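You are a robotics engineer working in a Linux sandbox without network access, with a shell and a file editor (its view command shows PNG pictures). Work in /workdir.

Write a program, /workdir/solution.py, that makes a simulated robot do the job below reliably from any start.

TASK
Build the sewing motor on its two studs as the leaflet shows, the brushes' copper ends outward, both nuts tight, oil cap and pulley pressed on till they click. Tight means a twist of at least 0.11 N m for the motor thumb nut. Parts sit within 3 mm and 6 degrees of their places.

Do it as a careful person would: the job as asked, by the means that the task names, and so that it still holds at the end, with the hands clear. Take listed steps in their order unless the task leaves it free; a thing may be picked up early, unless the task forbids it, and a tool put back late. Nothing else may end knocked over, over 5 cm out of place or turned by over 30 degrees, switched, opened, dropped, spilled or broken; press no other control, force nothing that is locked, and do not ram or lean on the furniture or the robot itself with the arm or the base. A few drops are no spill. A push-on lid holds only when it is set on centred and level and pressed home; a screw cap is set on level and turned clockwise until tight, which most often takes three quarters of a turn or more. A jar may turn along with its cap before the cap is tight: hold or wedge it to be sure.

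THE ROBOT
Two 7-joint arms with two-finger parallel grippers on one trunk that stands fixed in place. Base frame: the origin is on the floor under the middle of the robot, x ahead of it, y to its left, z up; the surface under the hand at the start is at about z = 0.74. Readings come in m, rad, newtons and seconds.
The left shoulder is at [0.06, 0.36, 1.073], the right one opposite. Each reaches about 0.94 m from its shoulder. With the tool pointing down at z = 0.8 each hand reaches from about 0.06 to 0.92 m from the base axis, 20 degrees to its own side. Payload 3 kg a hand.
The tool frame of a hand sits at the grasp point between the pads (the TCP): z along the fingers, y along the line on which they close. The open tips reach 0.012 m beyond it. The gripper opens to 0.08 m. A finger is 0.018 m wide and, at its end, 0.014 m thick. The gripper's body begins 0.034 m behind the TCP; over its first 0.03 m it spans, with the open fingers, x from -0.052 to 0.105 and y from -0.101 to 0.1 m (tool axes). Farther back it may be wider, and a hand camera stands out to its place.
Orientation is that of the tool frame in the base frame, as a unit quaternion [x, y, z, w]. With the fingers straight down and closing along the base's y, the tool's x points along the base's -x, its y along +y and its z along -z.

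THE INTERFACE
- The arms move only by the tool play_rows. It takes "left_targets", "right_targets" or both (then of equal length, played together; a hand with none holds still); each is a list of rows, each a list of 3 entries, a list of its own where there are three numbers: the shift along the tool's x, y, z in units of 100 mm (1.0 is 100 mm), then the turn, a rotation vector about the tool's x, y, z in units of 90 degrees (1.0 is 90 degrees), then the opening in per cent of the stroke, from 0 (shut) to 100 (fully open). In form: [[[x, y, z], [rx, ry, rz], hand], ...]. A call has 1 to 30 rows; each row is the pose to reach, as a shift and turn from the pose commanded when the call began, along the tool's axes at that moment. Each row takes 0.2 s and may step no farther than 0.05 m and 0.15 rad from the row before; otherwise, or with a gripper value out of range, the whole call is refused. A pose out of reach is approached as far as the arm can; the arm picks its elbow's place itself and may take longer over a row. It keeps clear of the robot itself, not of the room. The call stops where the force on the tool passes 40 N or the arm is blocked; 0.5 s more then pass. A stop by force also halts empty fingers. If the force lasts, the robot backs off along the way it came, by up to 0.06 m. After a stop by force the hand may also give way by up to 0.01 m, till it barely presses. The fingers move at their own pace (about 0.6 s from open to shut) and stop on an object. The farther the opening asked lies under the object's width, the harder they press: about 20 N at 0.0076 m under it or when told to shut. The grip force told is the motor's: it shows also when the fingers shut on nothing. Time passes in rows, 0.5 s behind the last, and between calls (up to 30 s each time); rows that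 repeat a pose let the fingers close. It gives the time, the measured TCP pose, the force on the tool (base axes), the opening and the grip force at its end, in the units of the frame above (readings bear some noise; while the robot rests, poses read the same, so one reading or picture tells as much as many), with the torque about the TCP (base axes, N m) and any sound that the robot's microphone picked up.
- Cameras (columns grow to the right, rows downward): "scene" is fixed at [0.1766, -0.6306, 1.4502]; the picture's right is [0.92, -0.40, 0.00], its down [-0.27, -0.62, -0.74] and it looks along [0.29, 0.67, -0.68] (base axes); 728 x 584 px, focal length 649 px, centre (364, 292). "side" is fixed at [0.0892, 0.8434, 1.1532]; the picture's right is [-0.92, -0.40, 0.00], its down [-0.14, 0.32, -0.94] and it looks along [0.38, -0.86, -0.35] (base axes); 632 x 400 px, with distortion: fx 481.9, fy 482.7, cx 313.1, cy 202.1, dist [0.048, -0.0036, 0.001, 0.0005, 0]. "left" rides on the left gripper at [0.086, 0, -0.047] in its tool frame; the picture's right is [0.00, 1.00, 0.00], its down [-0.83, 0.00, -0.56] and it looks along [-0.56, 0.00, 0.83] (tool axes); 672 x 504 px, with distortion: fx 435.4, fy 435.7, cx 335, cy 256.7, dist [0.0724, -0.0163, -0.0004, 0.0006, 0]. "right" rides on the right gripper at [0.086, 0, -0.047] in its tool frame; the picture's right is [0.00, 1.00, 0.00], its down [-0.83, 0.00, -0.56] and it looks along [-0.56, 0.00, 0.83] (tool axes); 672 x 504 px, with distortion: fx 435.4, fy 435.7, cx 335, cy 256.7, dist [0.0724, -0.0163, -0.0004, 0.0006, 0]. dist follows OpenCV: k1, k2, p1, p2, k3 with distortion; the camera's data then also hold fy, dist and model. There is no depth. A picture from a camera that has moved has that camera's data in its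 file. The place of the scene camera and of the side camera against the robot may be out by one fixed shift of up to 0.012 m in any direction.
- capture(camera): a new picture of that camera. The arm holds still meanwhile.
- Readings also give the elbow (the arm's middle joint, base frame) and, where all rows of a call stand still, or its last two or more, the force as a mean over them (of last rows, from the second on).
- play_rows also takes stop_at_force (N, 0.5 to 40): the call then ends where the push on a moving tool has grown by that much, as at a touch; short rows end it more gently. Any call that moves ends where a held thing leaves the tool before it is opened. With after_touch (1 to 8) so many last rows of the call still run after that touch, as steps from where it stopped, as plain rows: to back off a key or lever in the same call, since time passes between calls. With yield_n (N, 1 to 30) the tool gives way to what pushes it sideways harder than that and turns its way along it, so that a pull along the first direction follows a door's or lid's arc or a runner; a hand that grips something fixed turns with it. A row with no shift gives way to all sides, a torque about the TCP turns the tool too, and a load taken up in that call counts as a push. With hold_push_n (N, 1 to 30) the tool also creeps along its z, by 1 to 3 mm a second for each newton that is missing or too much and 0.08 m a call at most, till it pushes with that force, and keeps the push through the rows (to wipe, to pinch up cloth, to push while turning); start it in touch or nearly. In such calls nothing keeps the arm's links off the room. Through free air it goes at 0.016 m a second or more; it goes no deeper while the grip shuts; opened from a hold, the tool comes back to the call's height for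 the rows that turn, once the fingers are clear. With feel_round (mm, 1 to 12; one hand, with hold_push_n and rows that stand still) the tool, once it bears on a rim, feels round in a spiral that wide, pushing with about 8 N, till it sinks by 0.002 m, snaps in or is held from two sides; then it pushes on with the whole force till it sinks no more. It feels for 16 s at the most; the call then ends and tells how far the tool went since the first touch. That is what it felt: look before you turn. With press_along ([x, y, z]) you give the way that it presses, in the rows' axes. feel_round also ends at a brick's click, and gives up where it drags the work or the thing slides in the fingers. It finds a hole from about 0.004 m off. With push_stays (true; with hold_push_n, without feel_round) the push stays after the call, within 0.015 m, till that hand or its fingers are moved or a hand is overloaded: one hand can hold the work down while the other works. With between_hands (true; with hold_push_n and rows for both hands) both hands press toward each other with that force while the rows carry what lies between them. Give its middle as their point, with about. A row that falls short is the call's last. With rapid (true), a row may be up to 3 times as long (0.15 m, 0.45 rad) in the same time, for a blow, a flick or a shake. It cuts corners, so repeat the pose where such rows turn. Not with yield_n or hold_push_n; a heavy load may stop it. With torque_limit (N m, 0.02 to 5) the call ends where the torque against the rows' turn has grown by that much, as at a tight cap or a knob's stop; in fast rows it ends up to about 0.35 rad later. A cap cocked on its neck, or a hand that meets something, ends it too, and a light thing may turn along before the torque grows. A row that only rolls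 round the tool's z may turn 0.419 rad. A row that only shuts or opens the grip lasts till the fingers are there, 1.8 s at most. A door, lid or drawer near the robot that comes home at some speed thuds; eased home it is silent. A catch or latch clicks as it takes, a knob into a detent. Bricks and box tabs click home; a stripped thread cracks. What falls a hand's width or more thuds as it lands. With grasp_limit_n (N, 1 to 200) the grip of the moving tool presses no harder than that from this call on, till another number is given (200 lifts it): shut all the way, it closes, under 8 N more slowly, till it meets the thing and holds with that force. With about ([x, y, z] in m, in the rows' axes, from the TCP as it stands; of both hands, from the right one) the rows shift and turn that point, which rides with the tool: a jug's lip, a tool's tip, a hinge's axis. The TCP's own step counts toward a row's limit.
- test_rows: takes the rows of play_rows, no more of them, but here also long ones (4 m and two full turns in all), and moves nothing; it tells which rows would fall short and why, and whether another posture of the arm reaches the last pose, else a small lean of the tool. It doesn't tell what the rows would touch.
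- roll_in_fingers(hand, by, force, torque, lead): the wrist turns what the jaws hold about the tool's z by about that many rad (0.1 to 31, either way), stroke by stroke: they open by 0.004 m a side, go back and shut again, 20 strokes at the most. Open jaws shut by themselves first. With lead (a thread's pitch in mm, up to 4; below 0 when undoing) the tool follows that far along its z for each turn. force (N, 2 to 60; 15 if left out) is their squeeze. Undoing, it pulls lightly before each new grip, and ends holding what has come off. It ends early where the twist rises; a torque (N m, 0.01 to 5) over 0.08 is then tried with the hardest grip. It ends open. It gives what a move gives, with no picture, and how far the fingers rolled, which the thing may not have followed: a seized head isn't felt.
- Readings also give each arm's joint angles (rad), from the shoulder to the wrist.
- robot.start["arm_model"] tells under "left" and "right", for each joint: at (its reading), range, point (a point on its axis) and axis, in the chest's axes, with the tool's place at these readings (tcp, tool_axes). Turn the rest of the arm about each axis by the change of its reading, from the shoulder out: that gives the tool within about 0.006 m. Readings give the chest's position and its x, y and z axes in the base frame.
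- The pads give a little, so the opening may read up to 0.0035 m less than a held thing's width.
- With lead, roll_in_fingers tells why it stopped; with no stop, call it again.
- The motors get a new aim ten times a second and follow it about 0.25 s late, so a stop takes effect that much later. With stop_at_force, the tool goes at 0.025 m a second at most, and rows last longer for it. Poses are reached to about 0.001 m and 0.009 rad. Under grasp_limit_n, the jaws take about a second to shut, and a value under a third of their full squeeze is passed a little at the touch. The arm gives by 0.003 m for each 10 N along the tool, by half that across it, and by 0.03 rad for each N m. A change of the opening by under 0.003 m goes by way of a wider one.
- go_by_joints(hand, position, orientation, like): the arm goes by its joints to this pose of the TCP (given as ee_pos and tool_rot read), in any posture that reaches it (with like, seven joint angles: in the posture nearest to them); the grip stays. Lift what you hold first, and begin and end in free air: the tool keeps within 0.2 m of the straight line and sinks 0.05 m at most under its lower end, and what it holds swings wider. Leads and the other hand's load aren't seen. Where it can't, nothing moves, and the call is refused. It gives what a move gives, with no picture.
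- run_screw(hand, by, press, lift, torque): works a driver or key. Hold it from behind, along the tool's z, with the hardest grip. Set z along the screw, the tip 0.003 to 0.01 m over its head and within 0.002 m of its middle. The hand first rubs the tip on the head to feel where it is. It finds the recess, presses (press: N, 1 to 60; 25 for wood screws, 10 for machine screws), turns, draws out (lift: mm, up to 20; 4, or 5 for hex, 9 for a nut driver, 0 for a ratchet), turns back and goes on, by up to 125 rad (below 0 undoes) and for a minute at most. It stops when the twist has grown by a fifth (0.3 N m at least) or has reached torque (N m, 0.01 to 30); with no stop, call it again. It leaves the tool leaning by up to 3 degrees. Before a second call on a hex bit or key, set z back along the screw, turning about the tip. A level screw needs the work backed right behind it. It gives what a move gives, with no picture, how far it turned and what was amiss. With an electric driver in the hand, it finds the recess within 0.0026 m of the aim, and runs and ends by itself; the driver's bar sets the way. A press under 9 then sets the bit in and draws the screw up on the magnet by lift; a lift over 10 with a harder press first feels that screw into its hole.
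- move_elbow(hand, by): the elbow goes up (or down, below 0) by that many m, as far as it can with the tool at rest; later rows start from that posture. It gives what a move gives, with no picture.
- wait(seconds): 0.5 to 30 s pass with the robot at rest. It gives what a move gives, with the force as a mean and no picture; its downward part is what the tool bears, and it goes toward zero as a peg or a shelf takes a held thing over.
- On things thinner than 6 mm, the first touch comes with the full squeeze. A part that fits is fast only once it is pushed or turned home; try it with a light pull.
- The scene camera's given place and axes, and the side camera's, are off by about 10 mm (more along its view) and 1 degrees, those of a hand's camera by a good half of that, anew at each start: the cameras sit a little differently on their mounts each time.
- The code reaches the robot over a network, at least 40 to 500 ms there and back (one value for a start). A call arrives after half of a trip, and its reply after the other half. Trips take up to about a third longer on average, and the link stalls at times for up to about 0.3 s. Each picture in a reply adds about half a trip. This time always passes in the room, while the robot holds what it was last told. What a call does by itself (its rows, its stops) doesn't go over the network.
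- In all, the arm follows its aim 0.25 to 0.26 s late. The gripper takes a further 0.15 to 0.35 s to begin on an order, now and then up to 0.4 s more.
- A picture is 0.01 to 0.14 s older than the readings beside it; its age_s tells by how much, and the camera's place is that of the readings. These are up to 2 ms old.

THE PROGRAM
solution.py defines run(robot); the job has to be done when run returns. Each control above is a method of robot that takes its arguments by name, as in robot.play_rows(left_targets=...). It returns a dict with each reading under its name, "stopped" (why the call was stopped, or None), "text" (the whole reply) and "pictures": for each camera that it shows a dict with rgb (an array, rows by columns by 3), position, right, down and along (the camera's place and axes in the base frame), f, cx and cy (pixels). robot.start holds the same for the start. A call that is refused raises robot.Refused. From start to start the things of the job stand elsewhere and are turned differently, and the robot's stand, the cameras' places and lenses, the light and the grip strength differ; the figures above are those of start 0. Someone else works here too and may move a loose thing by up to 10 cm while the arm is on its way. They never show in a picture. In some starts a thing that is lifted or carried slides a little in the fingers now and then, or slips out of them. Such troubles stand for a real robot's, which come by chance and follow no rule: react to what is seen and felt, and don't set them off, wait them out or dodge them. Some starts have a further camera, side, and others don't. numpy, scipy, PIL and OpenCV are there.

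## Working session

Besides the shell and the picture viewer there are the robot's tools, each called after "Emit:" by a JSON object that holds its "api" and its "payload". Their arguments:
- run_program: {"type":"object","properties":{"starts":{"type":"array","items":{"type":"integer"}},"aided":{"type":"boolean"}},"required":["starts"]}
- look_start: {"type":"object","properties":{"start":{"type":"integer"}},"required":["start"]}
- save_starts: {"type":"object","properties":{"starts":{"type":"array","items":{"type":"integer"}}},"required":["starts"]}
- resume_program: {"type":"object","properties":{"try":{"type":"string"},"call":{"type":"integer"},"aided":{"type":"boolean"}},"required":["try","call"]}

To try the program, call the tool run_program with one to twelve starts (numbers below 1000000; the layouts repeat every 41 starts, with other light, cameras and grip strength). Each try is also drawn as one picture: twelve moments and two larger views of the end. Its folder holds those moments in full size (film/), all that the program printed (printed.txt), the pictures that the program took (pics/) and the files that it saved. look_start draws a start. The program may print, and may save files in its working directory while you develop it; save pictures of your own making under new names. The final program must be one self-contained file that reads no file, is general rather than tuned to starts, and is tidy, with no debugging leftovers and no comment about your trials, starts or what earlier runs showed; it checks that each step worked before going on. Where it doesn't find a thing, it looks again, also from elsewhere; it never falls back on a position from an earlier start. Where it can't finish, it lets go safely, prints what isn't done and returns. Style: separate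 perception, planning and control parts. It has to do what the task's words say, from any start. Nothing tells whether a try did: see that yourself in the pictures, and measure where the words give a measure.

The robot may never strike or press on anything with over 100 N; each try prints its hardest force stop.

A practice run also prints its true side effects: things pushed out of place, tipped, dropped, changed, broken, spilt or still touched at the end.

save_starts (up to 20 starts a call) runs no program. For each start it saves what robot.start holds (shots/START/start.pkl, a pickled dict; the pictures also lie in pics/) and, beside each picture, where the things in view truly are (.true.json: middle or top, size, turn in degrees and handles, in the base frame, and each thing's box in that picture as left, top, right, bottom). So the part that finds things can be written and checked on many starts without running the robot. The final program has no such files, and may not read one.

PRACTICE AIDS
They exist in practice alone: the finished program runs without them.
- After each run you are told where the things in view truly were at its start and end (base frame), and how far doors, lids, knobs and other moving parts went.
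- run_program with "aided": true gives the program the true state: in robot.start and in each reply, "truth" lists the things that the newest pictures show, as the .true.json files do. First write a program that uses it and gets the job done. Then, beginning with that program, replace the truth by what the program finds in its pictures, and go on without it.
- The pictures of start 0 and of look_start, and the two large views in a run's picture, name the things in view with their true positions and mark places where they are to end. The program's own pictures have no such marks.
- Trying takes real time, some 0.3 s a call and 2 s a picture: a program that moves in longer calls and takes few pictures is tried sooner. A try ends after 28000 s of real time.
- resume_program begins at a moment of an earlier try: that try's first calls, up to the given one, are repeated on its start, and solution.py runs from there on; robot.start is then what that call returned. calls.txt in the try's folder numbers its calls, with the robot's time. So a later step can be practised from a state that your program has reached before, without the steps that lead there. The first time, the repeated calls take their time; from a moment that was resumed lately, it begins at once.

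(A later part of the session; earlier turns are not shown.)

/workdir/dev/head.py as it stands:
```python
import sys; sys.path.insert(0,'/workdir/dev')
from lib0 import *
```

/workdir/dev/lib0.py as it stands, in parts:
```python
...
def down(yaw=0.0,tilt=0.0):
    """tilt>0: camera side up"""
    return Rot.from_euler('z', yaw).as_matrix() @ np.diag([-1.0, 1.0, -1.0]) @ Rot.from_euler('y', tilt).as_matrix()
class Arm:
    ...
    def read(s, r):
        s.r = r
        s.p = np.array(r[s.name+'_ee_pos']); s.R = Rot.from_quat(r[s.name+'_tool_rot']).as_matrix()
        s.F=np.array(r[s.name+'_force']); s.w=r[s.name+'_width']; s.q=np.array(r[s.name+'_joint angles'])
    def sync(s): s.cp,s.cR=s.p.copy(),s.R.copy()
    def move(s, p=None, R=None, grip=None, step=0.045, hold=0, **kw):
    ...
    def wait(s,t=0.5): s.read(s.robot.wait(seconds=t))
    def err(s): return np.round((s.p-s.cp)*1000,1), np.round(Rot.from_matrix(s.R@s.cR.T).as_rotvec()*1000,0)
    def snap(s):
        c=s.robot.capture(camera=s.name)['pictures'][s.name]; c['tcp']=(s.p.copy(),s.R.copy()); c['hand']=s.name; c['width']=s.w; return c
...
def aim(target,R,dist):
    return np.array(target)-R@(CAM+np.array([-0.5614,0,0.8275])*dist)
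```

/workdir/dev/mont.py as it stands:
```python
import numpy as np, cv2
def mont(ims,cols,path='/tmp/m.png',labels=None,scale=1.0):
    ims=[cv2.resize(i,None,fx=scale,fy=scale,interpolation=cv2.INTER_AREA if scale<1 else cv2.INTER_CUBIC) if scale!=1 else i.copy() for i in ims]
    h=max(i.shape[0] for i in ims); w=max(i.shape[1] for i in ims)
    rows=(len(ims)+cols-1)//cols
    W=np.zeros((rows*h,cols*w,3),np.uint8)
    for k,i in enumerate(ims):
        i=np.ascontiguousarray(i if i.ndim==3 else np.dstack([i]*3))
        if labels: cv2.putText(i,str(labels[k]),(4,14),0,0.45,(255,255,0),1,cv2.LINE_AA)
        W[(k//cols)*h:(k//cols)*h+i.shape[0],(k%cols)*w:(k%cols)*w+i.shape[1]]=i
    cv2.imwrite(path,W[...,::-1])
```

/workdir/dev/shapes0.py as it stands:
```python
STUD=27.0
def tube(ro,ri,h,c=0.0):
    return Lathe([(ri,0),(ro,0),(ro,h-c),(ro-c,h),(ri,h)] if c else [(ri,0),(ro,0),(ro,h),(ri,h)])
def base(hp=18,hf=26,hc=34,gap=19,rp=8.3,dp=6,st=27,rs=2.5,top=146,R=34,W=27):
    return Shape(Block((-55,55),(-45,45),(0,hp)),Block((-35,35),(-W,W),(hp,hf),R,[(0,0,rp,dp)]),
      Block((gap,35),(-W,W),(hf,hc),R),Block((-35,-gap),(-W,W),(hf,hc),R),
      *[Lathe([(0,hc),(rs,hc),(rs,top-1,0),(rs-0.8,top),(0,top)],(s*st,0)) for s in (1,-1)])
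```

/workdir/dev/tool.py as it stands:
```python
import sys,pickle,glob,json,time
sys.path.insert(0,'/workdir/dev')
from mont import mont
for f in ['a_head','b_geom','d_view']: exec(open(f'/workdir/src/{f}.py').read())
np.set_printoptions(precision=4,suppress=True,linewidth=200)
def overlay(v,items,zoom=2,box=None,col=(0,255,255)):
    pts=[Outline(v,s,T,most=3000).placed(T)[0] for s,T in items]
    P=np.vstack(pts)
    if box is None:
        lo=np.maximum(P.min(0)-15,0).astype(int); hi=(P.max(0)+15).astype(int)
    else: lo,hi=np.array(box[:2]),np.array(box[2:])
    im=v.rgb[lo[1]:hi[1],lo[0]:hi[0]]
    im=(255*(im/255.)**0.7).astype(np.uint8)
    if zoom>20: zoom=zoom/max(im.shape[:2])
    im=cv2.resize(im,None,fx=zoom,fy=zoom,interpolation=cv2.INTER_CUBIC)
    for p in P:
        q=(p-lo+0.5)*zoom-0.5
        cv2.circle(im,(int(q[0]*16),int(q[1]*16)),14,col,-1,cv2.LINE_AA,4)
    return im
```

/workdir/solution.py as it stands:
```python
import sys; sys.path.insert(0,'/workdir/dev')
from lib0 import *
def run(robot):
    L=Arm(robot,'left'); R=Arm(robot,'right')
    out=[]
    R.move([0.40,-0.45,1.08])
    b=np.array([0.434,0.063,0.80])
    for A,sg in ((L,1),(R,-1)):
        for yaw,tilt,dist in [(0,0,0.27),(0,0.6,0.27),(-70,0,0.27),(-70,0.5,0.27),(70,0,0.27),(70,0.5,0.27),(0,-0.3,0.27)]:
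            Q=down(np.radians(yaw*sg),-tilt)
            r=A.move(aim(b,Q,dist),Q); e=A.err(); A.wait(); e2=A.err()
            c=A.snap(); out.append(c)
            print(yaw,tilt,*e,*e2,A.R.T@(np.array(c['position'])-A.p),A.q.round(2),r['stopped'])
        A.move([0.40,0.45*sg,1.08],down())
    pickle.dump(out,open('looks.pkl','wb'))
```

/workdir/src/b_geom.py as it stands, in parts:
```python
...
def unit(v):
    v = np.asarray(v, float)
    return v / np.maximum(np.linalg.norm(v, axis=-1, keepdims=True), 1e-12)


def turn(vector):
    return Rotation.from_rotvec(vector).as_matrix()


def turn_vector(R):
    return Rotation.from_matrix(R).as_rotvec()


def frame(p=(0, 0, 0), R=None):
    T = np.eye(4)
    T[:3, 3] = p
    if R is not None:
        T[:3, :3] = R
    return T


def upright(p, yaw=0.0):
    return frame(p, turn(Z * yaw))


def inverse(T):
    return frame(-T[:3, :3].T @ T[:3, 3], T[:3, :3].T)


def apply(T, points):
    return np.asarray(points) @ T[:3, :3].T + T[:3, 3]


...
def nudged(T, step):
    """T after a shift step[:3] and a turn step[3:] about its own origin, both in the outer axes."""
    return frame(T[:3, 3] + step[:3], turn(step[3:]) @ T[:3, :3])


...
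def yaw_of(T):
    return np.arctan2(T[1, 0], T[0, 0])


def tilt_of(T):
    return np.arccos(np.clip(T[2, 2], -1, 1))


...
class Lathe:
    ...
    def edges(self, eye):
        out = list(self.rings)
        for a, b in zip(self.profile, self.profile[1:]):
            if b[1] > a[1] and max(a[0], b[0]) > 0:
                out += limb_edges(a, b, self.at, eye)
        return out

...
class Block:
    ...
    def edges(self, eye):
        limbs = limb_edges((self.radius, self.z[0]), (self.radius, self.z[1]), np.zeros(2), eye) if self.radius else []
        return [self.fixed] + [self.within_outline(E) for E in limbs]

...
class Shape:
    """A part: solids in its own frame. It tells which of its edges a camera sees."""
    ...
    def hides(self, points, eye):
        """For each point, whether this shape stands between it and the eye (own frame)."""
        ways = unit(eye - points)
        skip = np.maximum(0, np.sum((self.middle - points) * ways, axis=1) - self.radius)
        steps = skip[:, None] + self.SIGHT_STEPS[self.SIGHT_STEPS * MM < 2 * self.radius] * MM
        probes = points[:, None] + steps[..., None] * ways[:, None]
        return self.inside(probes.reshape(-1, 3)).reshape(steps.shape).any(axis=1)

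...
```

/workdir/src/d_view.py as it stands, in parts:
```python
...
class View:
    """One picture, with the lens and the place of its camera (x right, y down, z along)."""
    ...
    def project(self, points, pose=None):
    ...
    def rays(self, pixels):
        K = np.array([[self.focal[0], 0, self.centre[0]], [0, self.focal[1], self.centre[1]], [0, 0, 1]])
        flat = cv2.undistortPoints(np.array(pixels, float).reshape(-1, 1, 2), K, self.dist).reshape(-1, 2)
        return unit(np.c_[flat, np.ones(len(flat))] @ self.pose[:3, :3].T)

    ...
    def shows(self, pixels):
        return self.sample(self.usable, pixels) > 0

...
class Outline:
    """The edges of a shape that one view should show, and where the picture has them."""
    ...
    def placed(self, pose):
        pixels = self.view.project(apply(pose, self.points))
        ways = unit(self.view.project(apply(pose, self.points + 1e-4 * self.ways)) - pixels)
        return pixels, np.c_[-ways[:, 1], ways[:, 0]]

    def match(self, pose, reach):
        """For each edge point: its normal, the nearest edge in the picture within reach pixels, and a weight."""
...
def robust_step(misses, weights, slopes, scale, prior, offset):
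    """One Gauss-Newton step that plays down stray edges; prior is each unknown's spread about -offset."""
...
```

View /tmp/m.png

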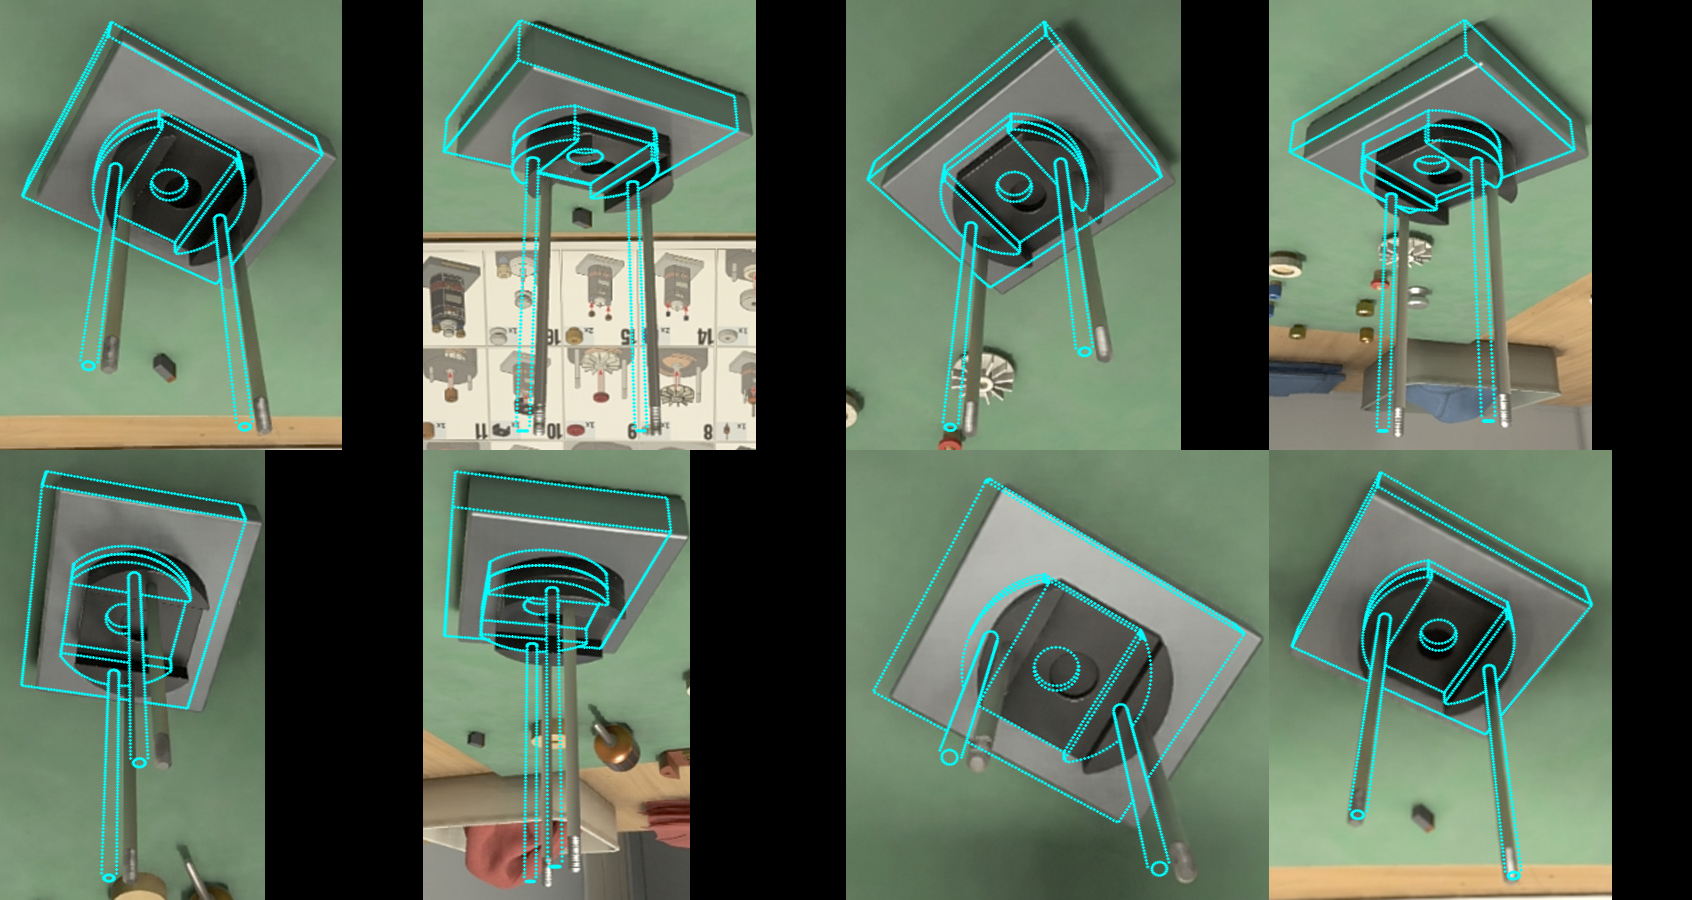

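```bash
cd /workdir; cat > dev/ba.py <<'E'
exec(open('/workdir/dev/tool.py').read())
class Item:
    def __init__(s,build,T,params=None,dof=(0,1,5),name=''):
        s.build,s.T,s.params,s.dof,s.name=build,T,dict(params or {}),list(dof),name
    def shape(s,**kw): return s.build(**{**{k:v+1.2345e-3 for k,v in s.params.items()},**{k:v+1.2345e-3 for k,v in kw.items()}})
def alledges(sh,eye): 
    E=np.vstack([E for so in sh.solids for E in so.edges(eye/MM)]); E[:,:3]*=MM; return E
def ba(V,items,mounts,reaches,free_mount=True,per_view=0,free_shape=True,verbose=False,screens=True):
    """V: views with .hand; mounts: dict hand->4x4"""
    hands=sorted(mounts)
    for v in V:
        if not hasattr(v,'off'): v.off=np.zeros(6)
    def setpose(v): v.pose=nudged(v.told@mounts[v.hand],v.off)
    for reach in reaches:
        idx={};n=0;prior=[]
        for h in hands: idx[h]=n;n+=6;prior+=[0.01 if free_mount else 1e-8]*6
        for i,it in enumerate(items):
            idx[i]=n;n+=6+len(it.params);prior+=[(0.01 if k<3 else 0.1) if k in it.dof else 1e-8 for k in range(6)]+[1.0 if free_shape and reach<=5 else 1e-6]*len(it.params)
        off0=n
        for v in V: n+=6;prior+=[per_view or 1e-9]*3+[1e-9]*3
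        offset=np.r_[np.zeros(off0),np.concatenate([v.off for v in V])]
        M=[];W=[];J=[];tag=[]
        shapes=[it.shape() for it in items]
        for i,it in enumerate(items):
            sh=shapes[i]; var=[it.shape(**{k:val+1e-4}) for k,val in it.params.items()] if free_shape and reach<=5 else []
            for vi,v in enumerate(V):
                setpose(v)
                eye=apply(inverse(it.T),v.eye)
                E=alledges(sh,eye); px=v.project(apply(it.T,E[:,:3]))
                keep=np.flatnonzero(v.shows(px)); 
                if len(keep)<10: continue
                keep=keep[~sh.hides(E[keep,:3],eye)]
                if screens:
                    for j,o in enumerate(items):
                        if j!=i and len(keep): keep=keep[~shapes[j].hides(apply(inverse(o.T)@it.T,E[keep,:3]),apply(inverse(o.T),v.eye))]
                if len(keep)<10: continue
                O=Outline.__new__(Outline);O.view=v;O.points=E[keep,:3];O.ways=E[keep,3:]
                nrm,found,w=O.match(it.T,reach); P=apply(it.T,O.points); px=v.project(P)
                j=np.zeros((len(P),n)); e=1e-6
                d=lambda q:np.sum((q-px)*nrm,1)
                for k in range(6):
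                    st=np.zeros(6);st[k]=e
                    j[:,idx[v.hand]+k]=d(v.project(P,v.pose@nudged(np.eye(4),st)))/e
                    j[:,idx[i]+k]=d(v.project(apply(nudged(it.T,st),O.points)))/e
                    j[:,off0+6*vi+k]=d(v.project(P,nudged(v.pose,st)))/e
                for k,s2 in enumerate(var):
                    E2=alledges(s2,eye)
                    if len(E2)==len(E): j[:,idx[i]+6+k]=d(v.project(apply(it.T,E2[keep,:3])))/1e-4
                M.append(d(found));W.append(w);J.append(j);tag.append((i,vi))
        m,w,j=np.concatenate(M),np.concatenate(W),np.vstack(J)
        st=robust_step(m,w,j,max(1.0,reach*0.5),np.array(prior),offset)
        for h in hands: mounts[h]=mounts[h]@nudged(np.eye(4),st[idx[h]:idx[h]+6])
        for i,it in enumerate(items):
            it.T=nudged(it.T,st[idx[i]:idx[i]+6])
            for k,key in enumerate(it.params): it.params[key]+=st[idx[i]+6+k]
        for vi,v in enumerate(V): v.off=v.off+st[off0+6*vi:off0+6*vi+6]; setpose(v)
        if verbose: print(reach,'med',np.median(np.abs(m[w>0.5])).round(3),len(m))
    return np.median(np.abs(m[w>0.5]))
def show(items,mounts=None):
    for h,m in (mounts or {}).items(): print(h,m[:3,3]*1000,turn_vector(m[:3,:3])*1000)
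    for it in items: print(it.name,it.T[:3,3],'yaw %.2f tilt %.2f'%(np.degrees(yaw_of(it.T)),np.degrees(tilt_of(it.T))),{k:round(float(v),2) for k,v in it.params.items()})
def mk(c,hand=None):
    v=View(c); v.hand=hand or c['hand']; v.tcp=frame(*c['tcp']); return v
E
cat > dev/cal1.py <<'E'
exec(open('/workdir/dev/ba.py').read()); exec(open('/workdir/dev/shapes0.py').read())
o=pickle.load(open('/workdir/runs/007_start0/looks.pkl','rb'))
V=[mk(c) for c in o]
for v in V: v.usable[420:]=0
items=[Item(base,upright([0.434,0.063,0.752],np.radians(60)),dict(hp=18,hf=26,hc=34,gap=19,rp=8.3,st=27,rs=2.5,top=146,R=34,W=27),name='base')]
wk=lambda ro=14,ri=8.5,h=7:Shape(tube(ro,ri,h))
items+=[Item(wk,upright([0.38,y,0.758]),dict(ro=14,ri=8.5,h=7),dof=(0,1),name='wick') for y in (0.226,-0.146)]
mounts={'left':frame([-0.006,-0.002,0]),'right':np.eye(4)}
ba(V,items,mounts,[14,14,10,8,6,5,4,3,3,2,2],verbose=True); show(items,mounts)
import copy
for src in ('cam','tcp'):
    if src=='tcp':
        N={h:np.mean([inverse(v.tcp)@v.told for v in V if v.hand==h],0) for h in mounts}
        for v in V: v.told=v.tcp@frame(N[v.hand][:3,3],Rotation.from_matrix(N[v.hand][:3,:3]).as_matrix()); v.off*=0
    print(src,ba(V,items,mounts,[3,2,2],free_shape=False))
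    print(ba(V,items,mounts,[3,2,2],per_view=0.0003,free_shape=False)); show(items[:1],mounts)
    print((np.array([v.off[:3] for v in V])*1000).round(2).T)
mont([overlay(v,[(items[0].shape(),items[0].T)],600) for v in [V[0],V[1],V[6],V[8]]],4)
E
time python3 dev/cal1.py
```

```text
14 med 2.11 18587
14 med 1.414 18562
10 med 1.207 18499
8 med 1.092 18471
6 med 0.988 18455
5 med 0.923 18446
4 med 0.614 18464
3 med 0.576 18362
3 med 0.562 18368
2 med 0.535 18394
2 med 0.496 18307
left [-6.105  -0.0573  0.1921] [ 4.6157 -2.7944 -0.7042]
right [ 0.6706 -1.9669 -0.2271] [0.7934 0.0076 7.1468]
base [0.4334 0.0625 0.752 ] yaw 60.37 tilt 0.00 {'hp': 20.82, 'hf': 30.91, 'hc': 40.89, 'gap': 19.45, 'rp': 8.63, 'st': 26.84, 'rs': 2.43, 'top': 149.15, 'R': 34.23, 'W': 27.21}
wick [0.3781 0.2273 0.758 ] yaw 0.00 tilt 0.00 {'ro': 14.07, 'ri': 8.57, 'h': 6.08}
wick [ 0.3793 -0.1487  0.758 ] yaw 0.00 tilt 0.00 {'ro': 14.1, 'ri': 8.51, 'h': 6.41}
cam 0.4818120856360516
0.3336966807928912
left [-5.5347 -0.664   0.7989] [ 2.881  -4.9051  1.5231]
right [ 1.342  -2.3983 -0.2024] [-0.3481 -2.6091  9.6268]
base [0.4333 0.0626 0.752 ] yaw 60.19 tilt 0.00 {'hp': 20.82, 'hf': 30.91, 'hc': 40.89, 'gap': 19.45, 'rp': 8.63, 'st': 26.84, 'rs': 2.43, 'top': 149.15, 'R': 34.23, 'W': 27.21}
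[[-0.22  0.41 -0.35 -0.21  0.08 -0.19 -0.64 -0.    0.01 -0.12  0.19  0.22  0.42  0.41]
 [ 0.2   0.12  0.29 -0.63  0.3   0.13  0.08  0.06 -0.64 -0.23  0.41 -0.02  0.04 -0.11]
 [ 0.28  0.33 -0.3  -0.04  0.03  0.05  0.43  0.36 -0.17 -0.2  -0.53  0.09 -0.27  0.77]]
tcp 0.41545202958704003
0.32814474299615715
left [-5.2819 -0.1176  1.5497] [ 3.5228 -5.6665  2.0629]
right [ 1.5598 -2.3929  0.2902] [-1.1832 -3.2263 10.5225]
base [0.434  0.0627 0.752 ] yaw 60.14 tilt 0.00 {'hp': 20.82, 'hf': 30.91, 'hc': 40.89, 'gap': 19.45, 'rp': 8.63, 'st': 26.84, 'rs': 2.43, 'top': 149.15, 'R': 34.23, 'W': 27.21}
[[-0.26 -0.   -0.1   0.16 -0.3   0.1   0.38 -0.09  0.46 -0.54  0.23 -0.15  0.31 -0.2 ]
 [-0.37  0.02  0.04 -0.   -0.42  0.93 -0.08  0.04 -0.34 -0.17  0.59  0.01  0.14 -0.4 ]
 [ 0.25 -0.12  0.24 -0.14  0.11 -0.36  0.3   0.22  0.1  -0.16 -0.23  0.28 -0.04  0.42]]
real	0m29.027s
user	0m33.010s
sys	0m0.479s
```

View /tmp/m.png

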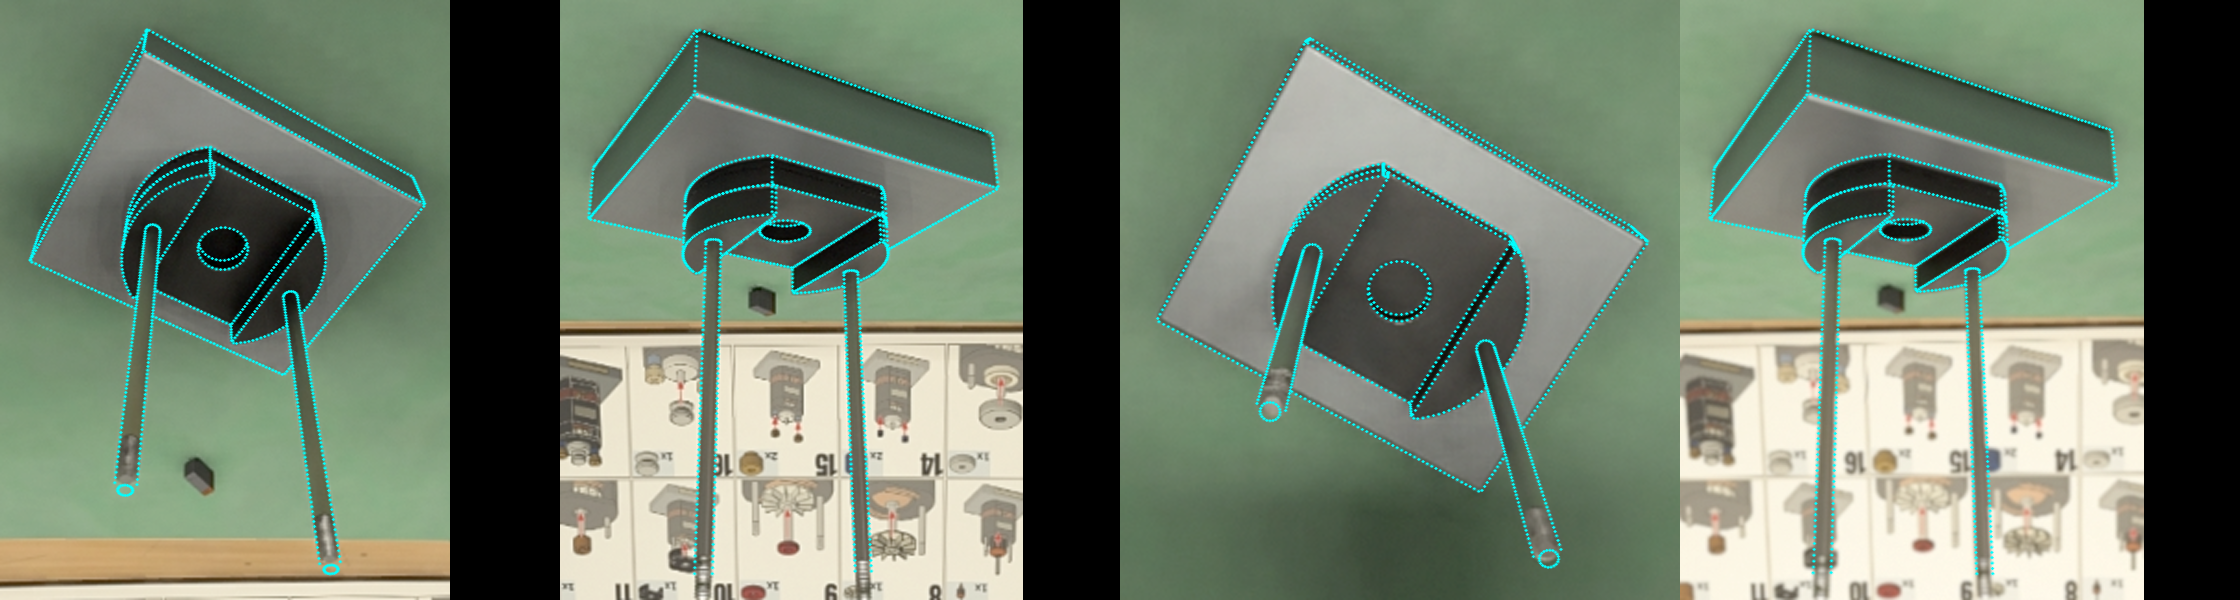

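```bash
cd /workdir; cat > dev/cal1.py <<'E'
exec(open('/workdir/dev/ba.py').read()); exec(open('/workdir/dev/shapes0.py').read())
o=pickle.load(open('/workdir/runs/007_start0/looks.pkl','rb'))
V=[mk(c) for c in o]
for v in V: v.usable[420:]=0
B=base(hp=20,hf=30,hc=40,gap=19.3,rp=8.5)
items=[Item(lambda:B,upright([0.434,0.063,0.752],np.radians(60)),name='base')]
wk=Shape(tube(14,8.5,7))
items+=[Item(lambda:wk,upright([0.38,y,0.758]),dof=(),name='wick') for y in (0.226,-0.146)]
wa=Shape(tube(8,3.3,4,0.5)); items+=[Item(lambda:wa,upright([0.46,-0.155,0.761]),dof=(),name='washer')]
sl=Shape(tube(6,3,10,0.5)); items+=[Item(lambda:sl,upright([0.38,y,0.756]),dof=(),name='sl') for y in (-0.21,-0.27)]
di=Shape(tube(20,3.6,18)); items+=[Item(lambda ro=20,h=18:Shape(tube(ro,3.6,h)),upright([0.514,0.285,0.752]),dict(ro=20,h=18),dof=(0,1),name='disc')]
mounts={'left':frame([-0.0055,0,0]),'right':frame([0.001,-0.002,0])}
ba(V,items,mounts,[10,8,8,6,6,5,4,4,4,3,3,3,3],screens=False); show(items,mounts)
for k in range(2):
    print(ba(V,items,mounts,[3,3,2,2],per_view=0.0003,screens=False)); show(items[:1]+items[-1:],mounts)
print((np.array([v.off[:3] for v in V])*1000).round(2).T)
for i in (0,1,2,6,8):
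    v=V[i]
    for it in items[1:-1]:
        O=Outline(v,it.shape(),it.T)
        if len(O.points)>30:
            n,f,w=O.match(it.T,4); px=O.placed(it.T)[0]; m=np.sum((f-px)*n,1)
            print(i,it.name,px.mean(0).round(),np.linalg.lstsq(n*w[:,None],m*w,rcond=None)[0].round(2))
mont([overlay(v,[(it.shape(),it.T) for it in items],1.5,box=(0,0,672,504)) for v in [V[0],V[6]]],2)
E
time python3 dev/cal1.py
```

```text
left [-6.2626 -1.9248  2.4756] [ 0.2204 -1.8105  0.3974]
right [ 0.4346 -3.5855  1.1171] [-2.4772  0.9424  8.7417]
base [0.4334 0.0626 0.752 ] yaw 60.37 tilt 0.00 {}
wick [0.38  0.226 0.758] yaw -0.00 tilt 0.00 {}
wick [ 0.38  -0.146  0.758] yaw -0.00 tilt 0.00 {}
washer [ 0.46  -0.155  0.761] yaw -0.00 tilt 0.00 {}
sl [ 0.38  -0.21   0.756] yaw 0.00 tilt 0.00 {}
sl [ 0.38  -0.27   0.756] yaw 0.00 tilt 0.00 {}
disc [0.5139 0.2964 0.752 ] yaw 0.00 tilt 0.00 {'ro': 20.38, 'h': 13.86}
0.3860821994159295
left [-5.3728 -1.7513  2.8585] [-0.6758 -4.4534  1.658 ]
right [ 1.4166 -3.5813  1.5603] [-4.1686 -2.0728 10.0502]
base [0.4345 0.063  0.752 ] yaw 60.22 tilt 0.00 {}
disc [0.5158 0.2963 0.752 ] yaw 0.00 tilt 0.00 {'ro': 20.34, 'h': 13.97}
0.38656736695820826
left [-5.3741 -1.6925  2.8697] [-0.5086 -4.4631  1.6672]
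right [ 1.4098 -3.58    1.5757] [-4.1678 -2.0577 10.0898]
base [0.4345 0.063  0.752 ] yaw 60.22 tilt 0.00 {}
disc [0.5158 0.2962 0.752 ] yaw 0.00 tilt 0.00 {'ro': 20.33, 'h': 13.97}
[[ 0.53 -0.22  0.43  0.43  1.27  1.13  0.27  0.75  0.23  1.05  1.13  1.09  1.21  1.13]
 [ 0.33  0.26  1.21  0.56 -0.    0.13  0.2   0.23 -0.5  -0.48 -0.47  0.78  0.96 -0.22]
 [ 0.14  0.2  -0.27 -0.35  0.17 -0.16  0.11  0.29 -0.41 -0.13 -0.57 -0.15 -0.59  0.97]]
0 wick [621. 148.] [ 0.6  -0.41]
0 wick [ 14. 154.] [-0.52 -1.39]
0 washer [ 33. 260.] [-1.09 -0.26]
1 wick [648. 158.] [ 2.29 -2.08]
1 washer [ 23. 224.] [-1.56 -0.82]
2 wick [207. 399.] [-0.01  0.71]
6 wick [601. 159.] [0.36 0.35]
6 wick [ 25. 159.] [-0.59 -0.33]
6 washer [ 31. 278.] [-0.68 -0.19]
8 wick [639. 153.] [ 1.5  -2.13]
8 washer [ 17. 227.] [-1.34 -0.43]
real	0m26.857s
user	0m30.791s
sys	0m0.417s
```

```bash
cd /workdir; python3 - <<'E'
s=open('dev/ba.py').read()
s=s.replace("screens=True):","screens=True,lens=None):")
s=s.replace("def setpose(v): v.pose=nudged(v.told@mounts[v.hand],v.off)","""def setpose(v):
        v.pose=nudged(v.told@mounts[v.hand],v.off)
        if lens is not None:
            if not hasattr(v,'l0'): v.l0=(v.focal.copy(),v.centre.copy(),v.dist.copy())
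            setlens(v,lens[v.hand])
    def setlens(v,l):
        v.focal=v.l0[0]*(1+np.array([l[0],l[0]+l[4]])); v.centre=v.l0[1]+l[1:3]*435; v.dist=v.l0[2]+np.r_[l[3],0,0,0,0]""")
s=s.replace("for h in hands: idx[h]=n;n+=6;prior+=[0.01 if free_mount else 1e-8]*6","for h in hands: idx[h]=n;n+=11;prior+=[0.01 if free_mount else 1e-8]*6+(list(lens['prior']) if lens else [1e-9]*5)")
s=s.replace("                for k,s2 in enumerate(var):","""                if lens:
                    for k in range(5):
                        setlens(v,lens[v.hand]+np.eye(5)[k]*e); j[:,idx[v.hand]+6+k]=d(v.project(P))/e
                    setlens(v,lens[v.hand])
                for k,s2 in enumerate(var):""")
s=s.replace("        for i,it in enumerate(items):\n            it.T=nudged","        if lens:\n            for h in hands: lens[h]=lens[h]+st[idx[h]+6:idx[h]+11]\n        for i,it in enumerate(items):\n            it.T=nudged")
s=s.replace("prior+=[per_view or 1e-9]*3+[1e-9]*3","prior+=[per_view or 1e-9]*3+[per_view_rot or 1e-9]*3").replace("per_view=0,","per_view=0,per_view_rot=0,")
open('dev/ba.py','w').write(s)
E
cat > dev/cal1.py <<'E'
exec(open('/workdir/dev/ba.py').read()); exec(open('/workdir/dev/shapes0.py').read())
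o=pickle.load(open('/workdir/runs/007_start0/looks.pkl','rb'))
V=[mk(c) for c in o]
for v in V: v.usable[420:]=0
B=base(hp=20,hf=30,hc=40,gap=19.3,rp=8.5)
items=[Item(lambda:B,upright([0.434,0.063,0.752],np.radians(60)),name='base',dof=(0,1,2,5))]
wk=Shape(tube(14,8.5,7))
items+=[Item(lambda:wk,upright([0.38,y,0.758]),dof=(0,1,2),name='wick') for y in (0.226,-0.146)]
wa=Shape(tube(8,3.3,4,0.5)); items+=[Item(lambda:wa,upright([0.46,-0.155,0.761]),dof=(0,1,2),name='washer')]
sl=Shape(tube(6,3,10,0.5)); items+=[Item(lambda:sl,upright([0.38,y,0.756]),dof=(0,1),name='sl') for y in (-0.21,-0.27)]
di=Shape(tube(20,3.6,14));items+=[Item(lambda:di,upright([0.515,0.296,0.752]),dof=(0,1,2),name='disc')]
mounts={'left':frame([-0.0055,-0.001,0.002]),'right':frame([0.001,-0.003,0.001],turn([0,0,0.009]))}
N={h:np.mean([inverse(v.tcp)@v.told for v in V if v.hand==h],0) for h in mounts}
if sys.argv[1]=='tcp':
    for v in V: v.told=v.tcp@frame(N[v.hand][:3,3],Rotation.from_matrix(N[v.hand][:3,:3]).as_matrix())
ba(V,items,mounts,[8,6,5,4],screens=False)
lens={'left':np.zeros(5),'right':np.zeros(5),'prior':[0.01]*5}
print(ba(V,items,mounts,[4,3,3,3,2,2],screens=False,lens=lens)); show(items,mounts); print(lens)
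print(ba(V,items,mounts,[3,3,2,2,2,2],per_view=0.0001,per_view_rot=0.0003,screens=False,lens=lens)); show(items,mounts); print(lens)
print((np.array([v.off for v in V])*1000).round(2).T)
E
python3 dev/cal1.py cam > /tmp/a.txt & python3 dev/cal1.py tcp > /tmp/b.txt; wait; cat /tmp/a.txt /tmp/b.txt
```

```text
0.4726453462571923
left [-6.166  -1.1423 -0.1237] [ 4.3062 -4.4811 -0.7283]
right [ 0.576  -2.9197 -5.1928] [-11.432   -2.2651   7.189 ]
base [0.4333 0.0625 0.7523] yaw 60.39 tilt 0.00 {}
wick [0.3785 0.2261 0.7569] yaw 0.00 tilt 0.00 {}
wick [ 0.3796 -0.1478  0.757 ] yaw 0.00 tilt 0.00 {}
washer [ 0.46   -0.1569  0.7595] yaw 0.00 tilt 0.00 {}
sl [ 0.3795 -0.2036  0.756 ] yaw 0.00 tilt 0.00 {}
sl [ 0.3802 -0.2666  0.756 ] yaw 0.00 tilt 0.00 {}
disc [0.5136 0.2953 0.7514] yaw -0.00 tilt 0.00 {}
{'left': array([ 0.0046, -0.0021, -0.0019,  0.0104,  0.0034]), 'right': array([ 0.0196, -0.0027,  0.011 ,  0.0088,  0.0018]), 'prior': [0.01, 0.01, 0.01, 0.01, 0.01]}
0.3598691170834482
left [-5.9549 -0.9743 -2.8713] [ 0.3329 -5.565   0.0443]
right [ 0.9416 -2.7787 -1.7938] [-4.5311 -2.1275  8.4598]
base [0.4333 0.0626 0.7525] yaw 60.30 tilt 0.00 {}
wick [0.3787 0.2262 0.7569] yaw 0.00 tilt 0.00 {}
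wick [ 0.3791 -0.1477  0.7569] yaw 0.00 tilt 0.00 {}
washer [ 0.4597 -0.1566  0.7598] yaw -0.00 tilt 0.00 {}
sl [ 0.3791 -0.2022  0.756 ] yaw 0.00 tilt 0.00 {}
sl [ 0.3796 -0.2665  0.756 ] yaw 0.00 tilt 0.00 {}
disc [0.5141 0.2952 0.7514] yaw -0.00 tilt 0.00 {}
{'left': array([ 0.0153, -0.0024,  0.0025,  0.0084,  0.0017]), 'right': array([ 0.006 , -0.001 ,  0.0043,  0.0137,  0.0028]), 'prior': [0.01, 0.01, 0.01, 0.01, 0.01]}
[[-0.01 -0.01 -0.2  -0.16  0.07 -0.08 -0.26  0.08 -0.1  -0.04 -0.    0.19  0.24  0.28]
 [ 0.12  0.08  0.16 -0.17  0.16  0.14  0.02  0.07 -0.37 -0.1  -0.01 -0.04  0.07 -0.12]
 [-0.01  0.14 -0.03  0.05  0.07  0.03 -0.03  0.12 -0.15 -0.1  -0.17  0.05 -0.11  0.15]
 [ 0.02  0.07  0.42  0.04  0.48  0.47  0.   -0.22 -0.43 -0.2  -0.39 -0.19  0.36 -0.05]
 [ 0.01 -0.38  0.32  0.01 -0.03  0.15  0.67 -0.37  0.45  0.32 -0.1  -0.32 -0.35 -0.58]
 [ 0.4   0.15 -0.14 -0.75  0.02  0.11  0.37  0.11 -0.56 -0.16 -0.07  0.33  0.43 -0.41]]
0.4229062220406983
left [-5.308   0.362  -2.5265] [-0.4744 -4.7814  0.9713]
right [ 1.6876 -2.0611 -4.0285] [-6.1087 -2.0431  9.5242]
base [0.434  0.063  0.7534] yaw 60.25 tilt 0.00 {}
wick [0.3798 0.2272 0.7573] yaw 0.00 tilt 0.00 {}
wick [ 0.3794 -0.1463  0.758 ] yaw 0.00 tilt 0.00 {}
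washer [ 0.4595 -0.1552  0.7612] yaw 0.00 tilt 0.00 {}
sl [ 0.3794 -0.2054  0.756 ] yaw 0.00 tilt 0.00 {}
sl [ 0.3797 -0.2681  0.756 ] yaw 0.00 tilt 0.00 {}
disc [0.5157 0.296  0.7518] yaw -0.00 tilt 0.00 {}
{'left': array([0.0133, 0.    , 0.0048, 0.0116, 0.0004]), 'right': array([0.0124, 0.0008, 0.0055, 0.0165, 0.0011]), 'prior': [0.01, 0.01, 0.01, 0.01, 0.01]}
0.36308987098991496
left [-5.3276 -0.0824 -2.9212] [ 0.5587 -4.0358  1.1786]
right [ 1.5338 -2.3718 -3.5478] [-4.6948 -1.8804  9.7371]
base [0.434  0.0629 0.7531] yaw 60.22 tilt 0.00 {}
wick [0.3797 0.2271 0.7571] yaw 0.00 tilt 0.00 {}
wick [ 0.3795 -0.1467  0.7574] yaw 0.00 tilt 0.00 {}
washer [ 0.4597 -0.1555  0.7607] yaw -0.00 tilt 0.00 {}
sl [ 0.3795 -0.2026  0.756 ] yaw 0.00 tilt 0.00 {}
sl [ 0.38   -0.2669  0.756 ] yaw 0.00 tilt 0.00 {}
disc [0.5155 0.2958 0.7517] yaw -0.00 tilt 0.00 {}
{'left': array([0.0151, 0.0007, 0.0029, 0.0119, 0.0011]), 'right': array([0.0116, 0.0005, 0.0036, 0.0167, 0.0013]), 'prior': [0.01, 0.01, 0.01, 0.01, 0.01]}
[[-0.03 -0.12 -0.07  0.1  -0.01 -0.03  0.2  -0.    0.04 -0.13  0.08 -0.1   0.17 -0.1 ]
 [-0.2   0.09  0.05  0.01 -0.01  0.13 -0.02  0.08 -0.05  0.07  0.05 -0.01  0.   -0.18]
 [ 0.03 -0.14  0.06 -0.04 -0.04  0.01  0.03  0.13 -0.01 -0.08 -0.01  0.02 -0.04  0.07]
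 [-0.44  0.03 -0.11  0.27  0.06  0.3  -0.12 -0.01 -0.13  0.08  0.14 -0.15  0.24 -0.21]
 [ 0.05  0.41  0.25 -0.05  0.34  0.22 -0.53 -0.24 -0.14  0.59 -0.15  0.34 -0.32  0.34]
 [ 0.11  0.33 -0.03 -0.1  -0.11 -0.05  0.16  0.06 -0.27  0.15 -0.14 -0.    0.21  0.08]]
```

```bash
cd /workdir; cat dev/head.py > solution.py; cat >> solution.py <<'E'
def run(robot):
    L=Arm(robot,'left'); R=Arm(robot,'right')
    out=[]
    R.move([0.40,-0.45,1.08])
    b=np.array([0.70,0.04,0.82])
    A=L
    rng=np.random.default_rng(0)
    for k in range(22):
        Q=Rot.from_rotvec(np.array([0.56,0,-0.83])*rng.uniform(-1.1,0.8)).as_matrix()@Rot.from_rotvec(rng.uniform(-0.22,0.22,3)).as_matrix()@down(0,-0.15)
        r=A.move(aim(b+rng.uniform(-0.06,0.06,3)*[0.3,1,0.5],Q,rng.uniform(0.24,0.45)),Q); A.wait()
        if np.abs(A.err()[0]).max()>2: A.sync()
        c=A.snap(); c['r']=A.r; c['cmd']=(A.cp,A.cR); out.append(c)
        if k%7==0:
            A.wait(2); c=A.snap(); c['r']=A.r; c['cmd']=(A.cp,A.cR); out.append(c)
    A.move([0.40,0.45,1.08],down())
    pickle.dump(out,open('looks.pkl','wb'))
E
cat > dev/cal2.py <<'E'
exec(open('/workdir/dev/ba.py').read())
from scipy.optimize import least_squares
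from scipy.sparse import lil_matrix
o=pickle.load(open(sys.argv[1]+'/looks.pkl','rb'))
V=[mk(c) for c in o]
N=np.mean([inverse(v.tcp)@v.told for v in V],0); N=frame(N[:3,3],Rotation.from_matrix(N[:3,:3]).as_matrix())
for v,c in list(zip(V,o))[:int(sys.argv[2])]:
    T=v.tcp@N; print((v.told[:3,3]-T[:3,3])*1000,turn_vector(v.told[:3,:3]@T[:3,:3].T)*1000,c['tcp'][0],c['position'],c['r']['chest position'])
sift=cv2.SIFT_create(1500); F=[]
for v in V:
    m=np.full(v.rgb.shape[:2],255,np.uint8); m[415:]=0
    k,d=sift.detectAndCompute(cv2.cvtColor(v.rgb,cv2.COLOR_RGB2GRAY),m); F.append((np.array([x.pt for x in k])-0.25,d,np.array([x.size for x in k])))
pairs=[]
for i in range(len(V)):
    for j in range(i):
        mm=[a for a,b in cv2.BFMatcher().knnMatch(F[i][1],F[j][1],2) if a.distance<0.6*b.distance and F[i][2][a.queryIdx]<8]
        if len(mm)>15 and np.linalg.norm(V[i].eye-V[j].eye)>0.03: pairs.append((i,j,F[i][0][[a.queryIdx for a in mm]],F[j][0][[a.trainIdx for a in mm]]))
print(len(pairs),sum(len(p[2]) for p in pairs))
l0=(V[0].focal.copy(),V[0].centre.copy(),V[0].dist.copy())
def res(x,src,pv):
    for k,v in enumerate(V):
        v.focal=l0[0]*(1+x[6]); v.centre=l0[1]+x[7:9]*435; v.dist=l0[2]+np.r_[x[9:11],0,0,0]
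        v.pose=(v.told if src=='cam' else v.tcp@N)@nudged(np.eye(4),x[:6])
        if pv: v.pose=nudged(v.pose,x[11+6*k:17+6*k])
    out=[]
    for i,j,a,b in pairs:
        ra,rb=V[i].rays(a),V[j].rays(b); t=unit(V[i].eye-V[j].eye)
        na,nb=np.cross(t,ra),np.cross(t,rb)
        out.append(np.sum(na*rb,1)/np.sqrt((na**2).sum(1)+(nb**2).sum(1))*435)
    if pv: out.append(x[11:]/np.tile([0.0004]*3+[0.001]*3,len(V))*0.3)
    return np.concatenate(out)
for src in('cam','tcp'):
    x=np.zeros(11)
    for fs in (3,0.5):
        r=least_squares(res,x,loss='cauchy',f_scale=fs,args=(src,0),x_scale=1e-3); x=r.x
    print(src,x*1000,np.median(np.abs(r.fun)))
    r=least_squares(res,np.r_[x,np.zeros(6*len(V))],loss='cauchy',f_scale=0.5,args=(src,1),x_scale=1e-3,max_nfev=12)
    print(src,r.x[:11]*1000,np.median(np.abs(r.fun)),'sd',r.x[11:].reshape(-1,6).std(0)*1000)
E
```

```text
(no output)
```

Emit:
{"api": "run_program", "payload": {"starts": [0], "aided": true}}

```text
start 0: the program ran to its end; ended at 115 s after 76 calls; force stops 0; side effects: none; picture: runs/008_start0/film.png
truly, at the start (base frame, m): lower end shield middle [0.434, 0.063, 0.825], turned 60.0 degrees; bearing bush middle [0.33, 0.176, 0.759], turned 177.0 degrees; felt oil wick middle [0.38, 0.226, 0.761], turned -90.0 degrees; bearing bush middle [0.493, -0.333, 0.759], turned 28.0 degrees; felt oil wick middle [0.38, -0.146, 0.761], turned -90.0 degrees; brush plate middle [0.414, 0.423, 0.76], turned -178.0 degrees; carbon brush middle [0.574, 0.054, 0.758], turned -53.0 degrees; carbon brush middle [0.587, 0.289, 0.758], turned 24.0 degrees; field stack middle [0.341, 0.341, 0.776], turned 170.0 degrees; armature middle [0.467, 0.315, 0.769], turned 1.0 degrees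; cooling fan middle [0.46, -0.085, 0.762], turned -90.0 degrees; thrust washer middle [0.46, -0.155, 0.763], turned -90.0 degrees; upper end shield middle [0.309, -0.237, 0.761], turned 90.0 degrees; stud sleeve middle [0.38, -0.21, 0.761], turned -90.0 degrees; stud sleeve middle [0.38, -0.27, 0.761], turned -90.0 degrees; oil cap middle [0.323, -0.142, 0.757], turned -38.0 degrees
truly, at the end (base frame, m): lower end shield middle [0.434, 0.063, 0.825], turned 60.0 degrees; bearing bush middle [0.33, 0.176, 0.759], turned 177.0 degrees; felt oil wick middle [0.38, 0.226, 0.761], turned -90.0 degrees; bearing bush middle [0.493, -0.333, 0.759], turned 28.0 degrees; felt oil wick middle [0.38, -0.146, 0.761], turned -90.0 degrees; brush plate middle [0.414, 0.423, 0.76], turned -178.0 degrees; carbon brush middle [0.574, 0.054, 0.758], turned -53.0 degrees; carbon brush middle [0.587, 0.289, 0.758], turned 24.0 degrees; field stack middle [0.341, 0.341, 0.776], turned 170.0 degrees; armature middle [0.467, 0.315, 0.769], turned 1.0 degrees; cooling fan middle [0.46, -0.085, 0.762], turned -90.0 degrees; thrust washer middle [0.46, -0.155, 0.763], turned -90.0 degrees; upper end shield middle [0.309, -0.237, 0.761], turned 90.0 degrees; stud sleeve middle [0.38, -0.21, 0.761], turned -90.0 degrees; stud sleeve middle [0.38, -0.27, 0.761], turned -90.0 degrees; oil cap middle [0.323, -0.142, 0.757], turned -38.0 degrees
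```

```bash
cd /workdir; time python3 dev/cal2.py runs/008_start0 12
```

```text
Still running in the background as job /tmp/bash_jobs.1000/c1896d60ddc1 (pid 1710).
```

```bash
cd /workdir; kill -- -$(cat /tmp/bash_jobs.1000/c1896d60ddc1/pid); python3 - <<'E'
s=open('dev/cal2.py').read()
a=s.index("def res(")
s=s[:a]+'''
rng=np.random.default_rng(0)
I=[];Jx=[];A=[];Bp=[]
for i,j,a,b in pairs:
    k=rng.permutation(len(a))[:40]; I+=[i]*len(k);Jx+=[j]*len(k);A.append(a[k]);Bp.append(b[k])
I,Jx,A,Bp=np.array(I),np.array(Jx),np.vstack(A),np.vstack(Bp)
def res(x,src):
    v=V[0]; v.focal=l0[0]*(1+x[6]); v.centre=l0[1]+x[7:9]*435; v.dist=l0[2]+np.r_[x[9:11],0,0,0]; v.pose=np.eye(4)
    ra,rb=v.rays(A),v.rays(Bp)
    P=np.array([nudged((v.told if src=='cam' else v.tcp@N)@nudged(np.eye(4),x[:6]),x[11+6*k:17+6*k]) for k,v in enumerate(V)])
    ra=np.einsum('nij,nj->ni',P[I,:3,:3],ra); rb=np.einsum('nij,nj->ni',P[Jx,:3,:3],rb); t=unit(P[I,:3,3]-P[Jx,:3,3])
    na,nb=np.cross(t,ra),np.cross(t,rb)
    return np.sum(na*rb,1)/np.sqrt((na**2).sum(1)+(nb**2).sum(1))*435
for src in('cam','tcp'):
    x=np.zeros(11+6*len(V))
    for pv in (0,1):
        n=len(x) if pv else 11
        for sc in ((6,3,1,0.6) if not pv else (0.6,0.6)):
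            r=res(x,src); J=np.array([(res(x+np.eye(len(x))[k]*1e-6,src)-r)/1e-6 for k in range(n)]).T
            pr=np.r_[[0.1]*11,np.tile([0.0004]*3+[0.001]*3,len(V))][:n]/0.3
            x[:n]+=robust_step(-r,np.ones(len(r)),J,sc,pr,x[:n])
        print(src,x[:11]*1000,np.median(np.abs(res(x,src))),'sd',x[11:].reshape(-1,6).std(0)*1000,flush=True)
'''
open('dev/cal2.py','w').write(s)
E
time timeout 250 python3 dev/cal2.py runs/008_start0 12
```

```text
[-0.0169 -0.2205  0.0432] [-1.6944  0.189  -0.4586] [0.5023 0.1617 1.0429] [0.4101 0.191  1.057 ] [0.0001, -0.0, 1.0729]
[-0.0169 -0.2205  0.0432] [-1.6668  0.1092 -0.5427] [0.5023 0.1616 1.0429] [0.4101 0.1909 1.057 ] [0.0001, -0.0, 1.0729]
[-0.1185 -0.346  -0.029 ] [-0.8779  0.2939  0.2843] [ 0.6397 -0.0276  1.0138] [ 0.5535 -0.0193  1.0594] [0.0001, -0.0, 1.0729]
[ 0.0034 -0.9034 -0.2108] [-1.2321  0.9329 -0.5457] [0.5037 0.0076 1.0591] [0.4176 0.042  1.089 ] [0.0001, -0.0, 1.0729]
[ 0.3774 -0.4446  0.172 ] [-0.3757  1.0795  1.076 ] [0.6278 0.0427 1.0569] [0.5462 0.0288 1.1087] [0.0001, -0.0, 1.0729]
[-0.4104  0.2106 -0.4668] [-0.5725 -0.4527 -0.5234] [0.582  0.0894 1.0463] [0.5032 0.0497 1.0886] [0.0001, -0.0, 1.0729]
[ 0.078  -0.1981 -0.0255] [ 0.1467  0.9286 -0.5903] [0.5469 0.1169 1.0474] [0.4563 0.1245 1.0832] [0.0001, -0.0, 1.0729]
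[-0.7711  0.4275 -0.182 ] [ 1.7133 -0.2432 -0.4438] [0.6395 0.0083 0.9834] [ 0.5648 -0.0271  1.0363] [0.0001, -0.0, 1.0729]
[-0.0303 -0.2411 -0.1986] [-0.2987 -0.7825  0.937 ] [ 0.5164 -0.0001  1.0084] [ 0.4211 -0.0018  1.0303] [0.0001, -0.0, 1.0729]
[-0.0303 -0.2411 -0.1986] [-0.2987 -0.7825  0.937 ] [ 0.5164 -0.0001  1.0084] [ 0.4211 -0.0018  1.0303] [0.0001, -0.0, 1.0729]
[-0.6693  0.2696  0.3121] [-0.1347  0.096  -0.3458] [ 0.4951 -0.0879  1.1043] [ 0.4173 -0.1393  1.1354] [0.0001, -0.0, 1.0729]
[-0.062  -0.1831  0.2343] [0.2602 0.203  0.9495] [0.5755 0.0639 1.0623] [0.4857 0.0451 1.0967] [0.0001, -0.0, 1.0729]
318 60461
cam [-5.4069 -0.6136  4.7999  5.5308 -6.3538  2.1616 -1.3899 -0.8976 -0.8844 -1.3087  1.2239] 0.22250463953793667 sd [0. 0. 0. 0. 0. 0.]
cam [-5.4752 -0.3323  4.485   5.8399 -5.6046  0.0491  3.7411 -0.5713 -0.6595  1.8314 -0.282 ] 0.12156388414060701 sd [0.1317 0.1291 0.1656 0.3298 0.3668 0.3476]
tcp [-5.2445  0.517   5.6145  5.5949 -5.8495  0.8174 -2.5102 -0.6348 -1.0826 -1.5731  0.2891] 0.27751429525535243 sd [0. 0. 0. 0. 0. 0.]
tcp [-5.2092  0.657   4.4121  5.1816 -5.2761 -0.6484  2.4919 -0.523  -0.7443  1.1687  0.1257] 0.12296829562072774 sd [0.1297 0.1122 0.1422 0.6489 0.5381 0.7239]bash: kill: (-1710) - No such process

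real	0m24.332s
user	0m35.628s
sys	0m0.651s
```

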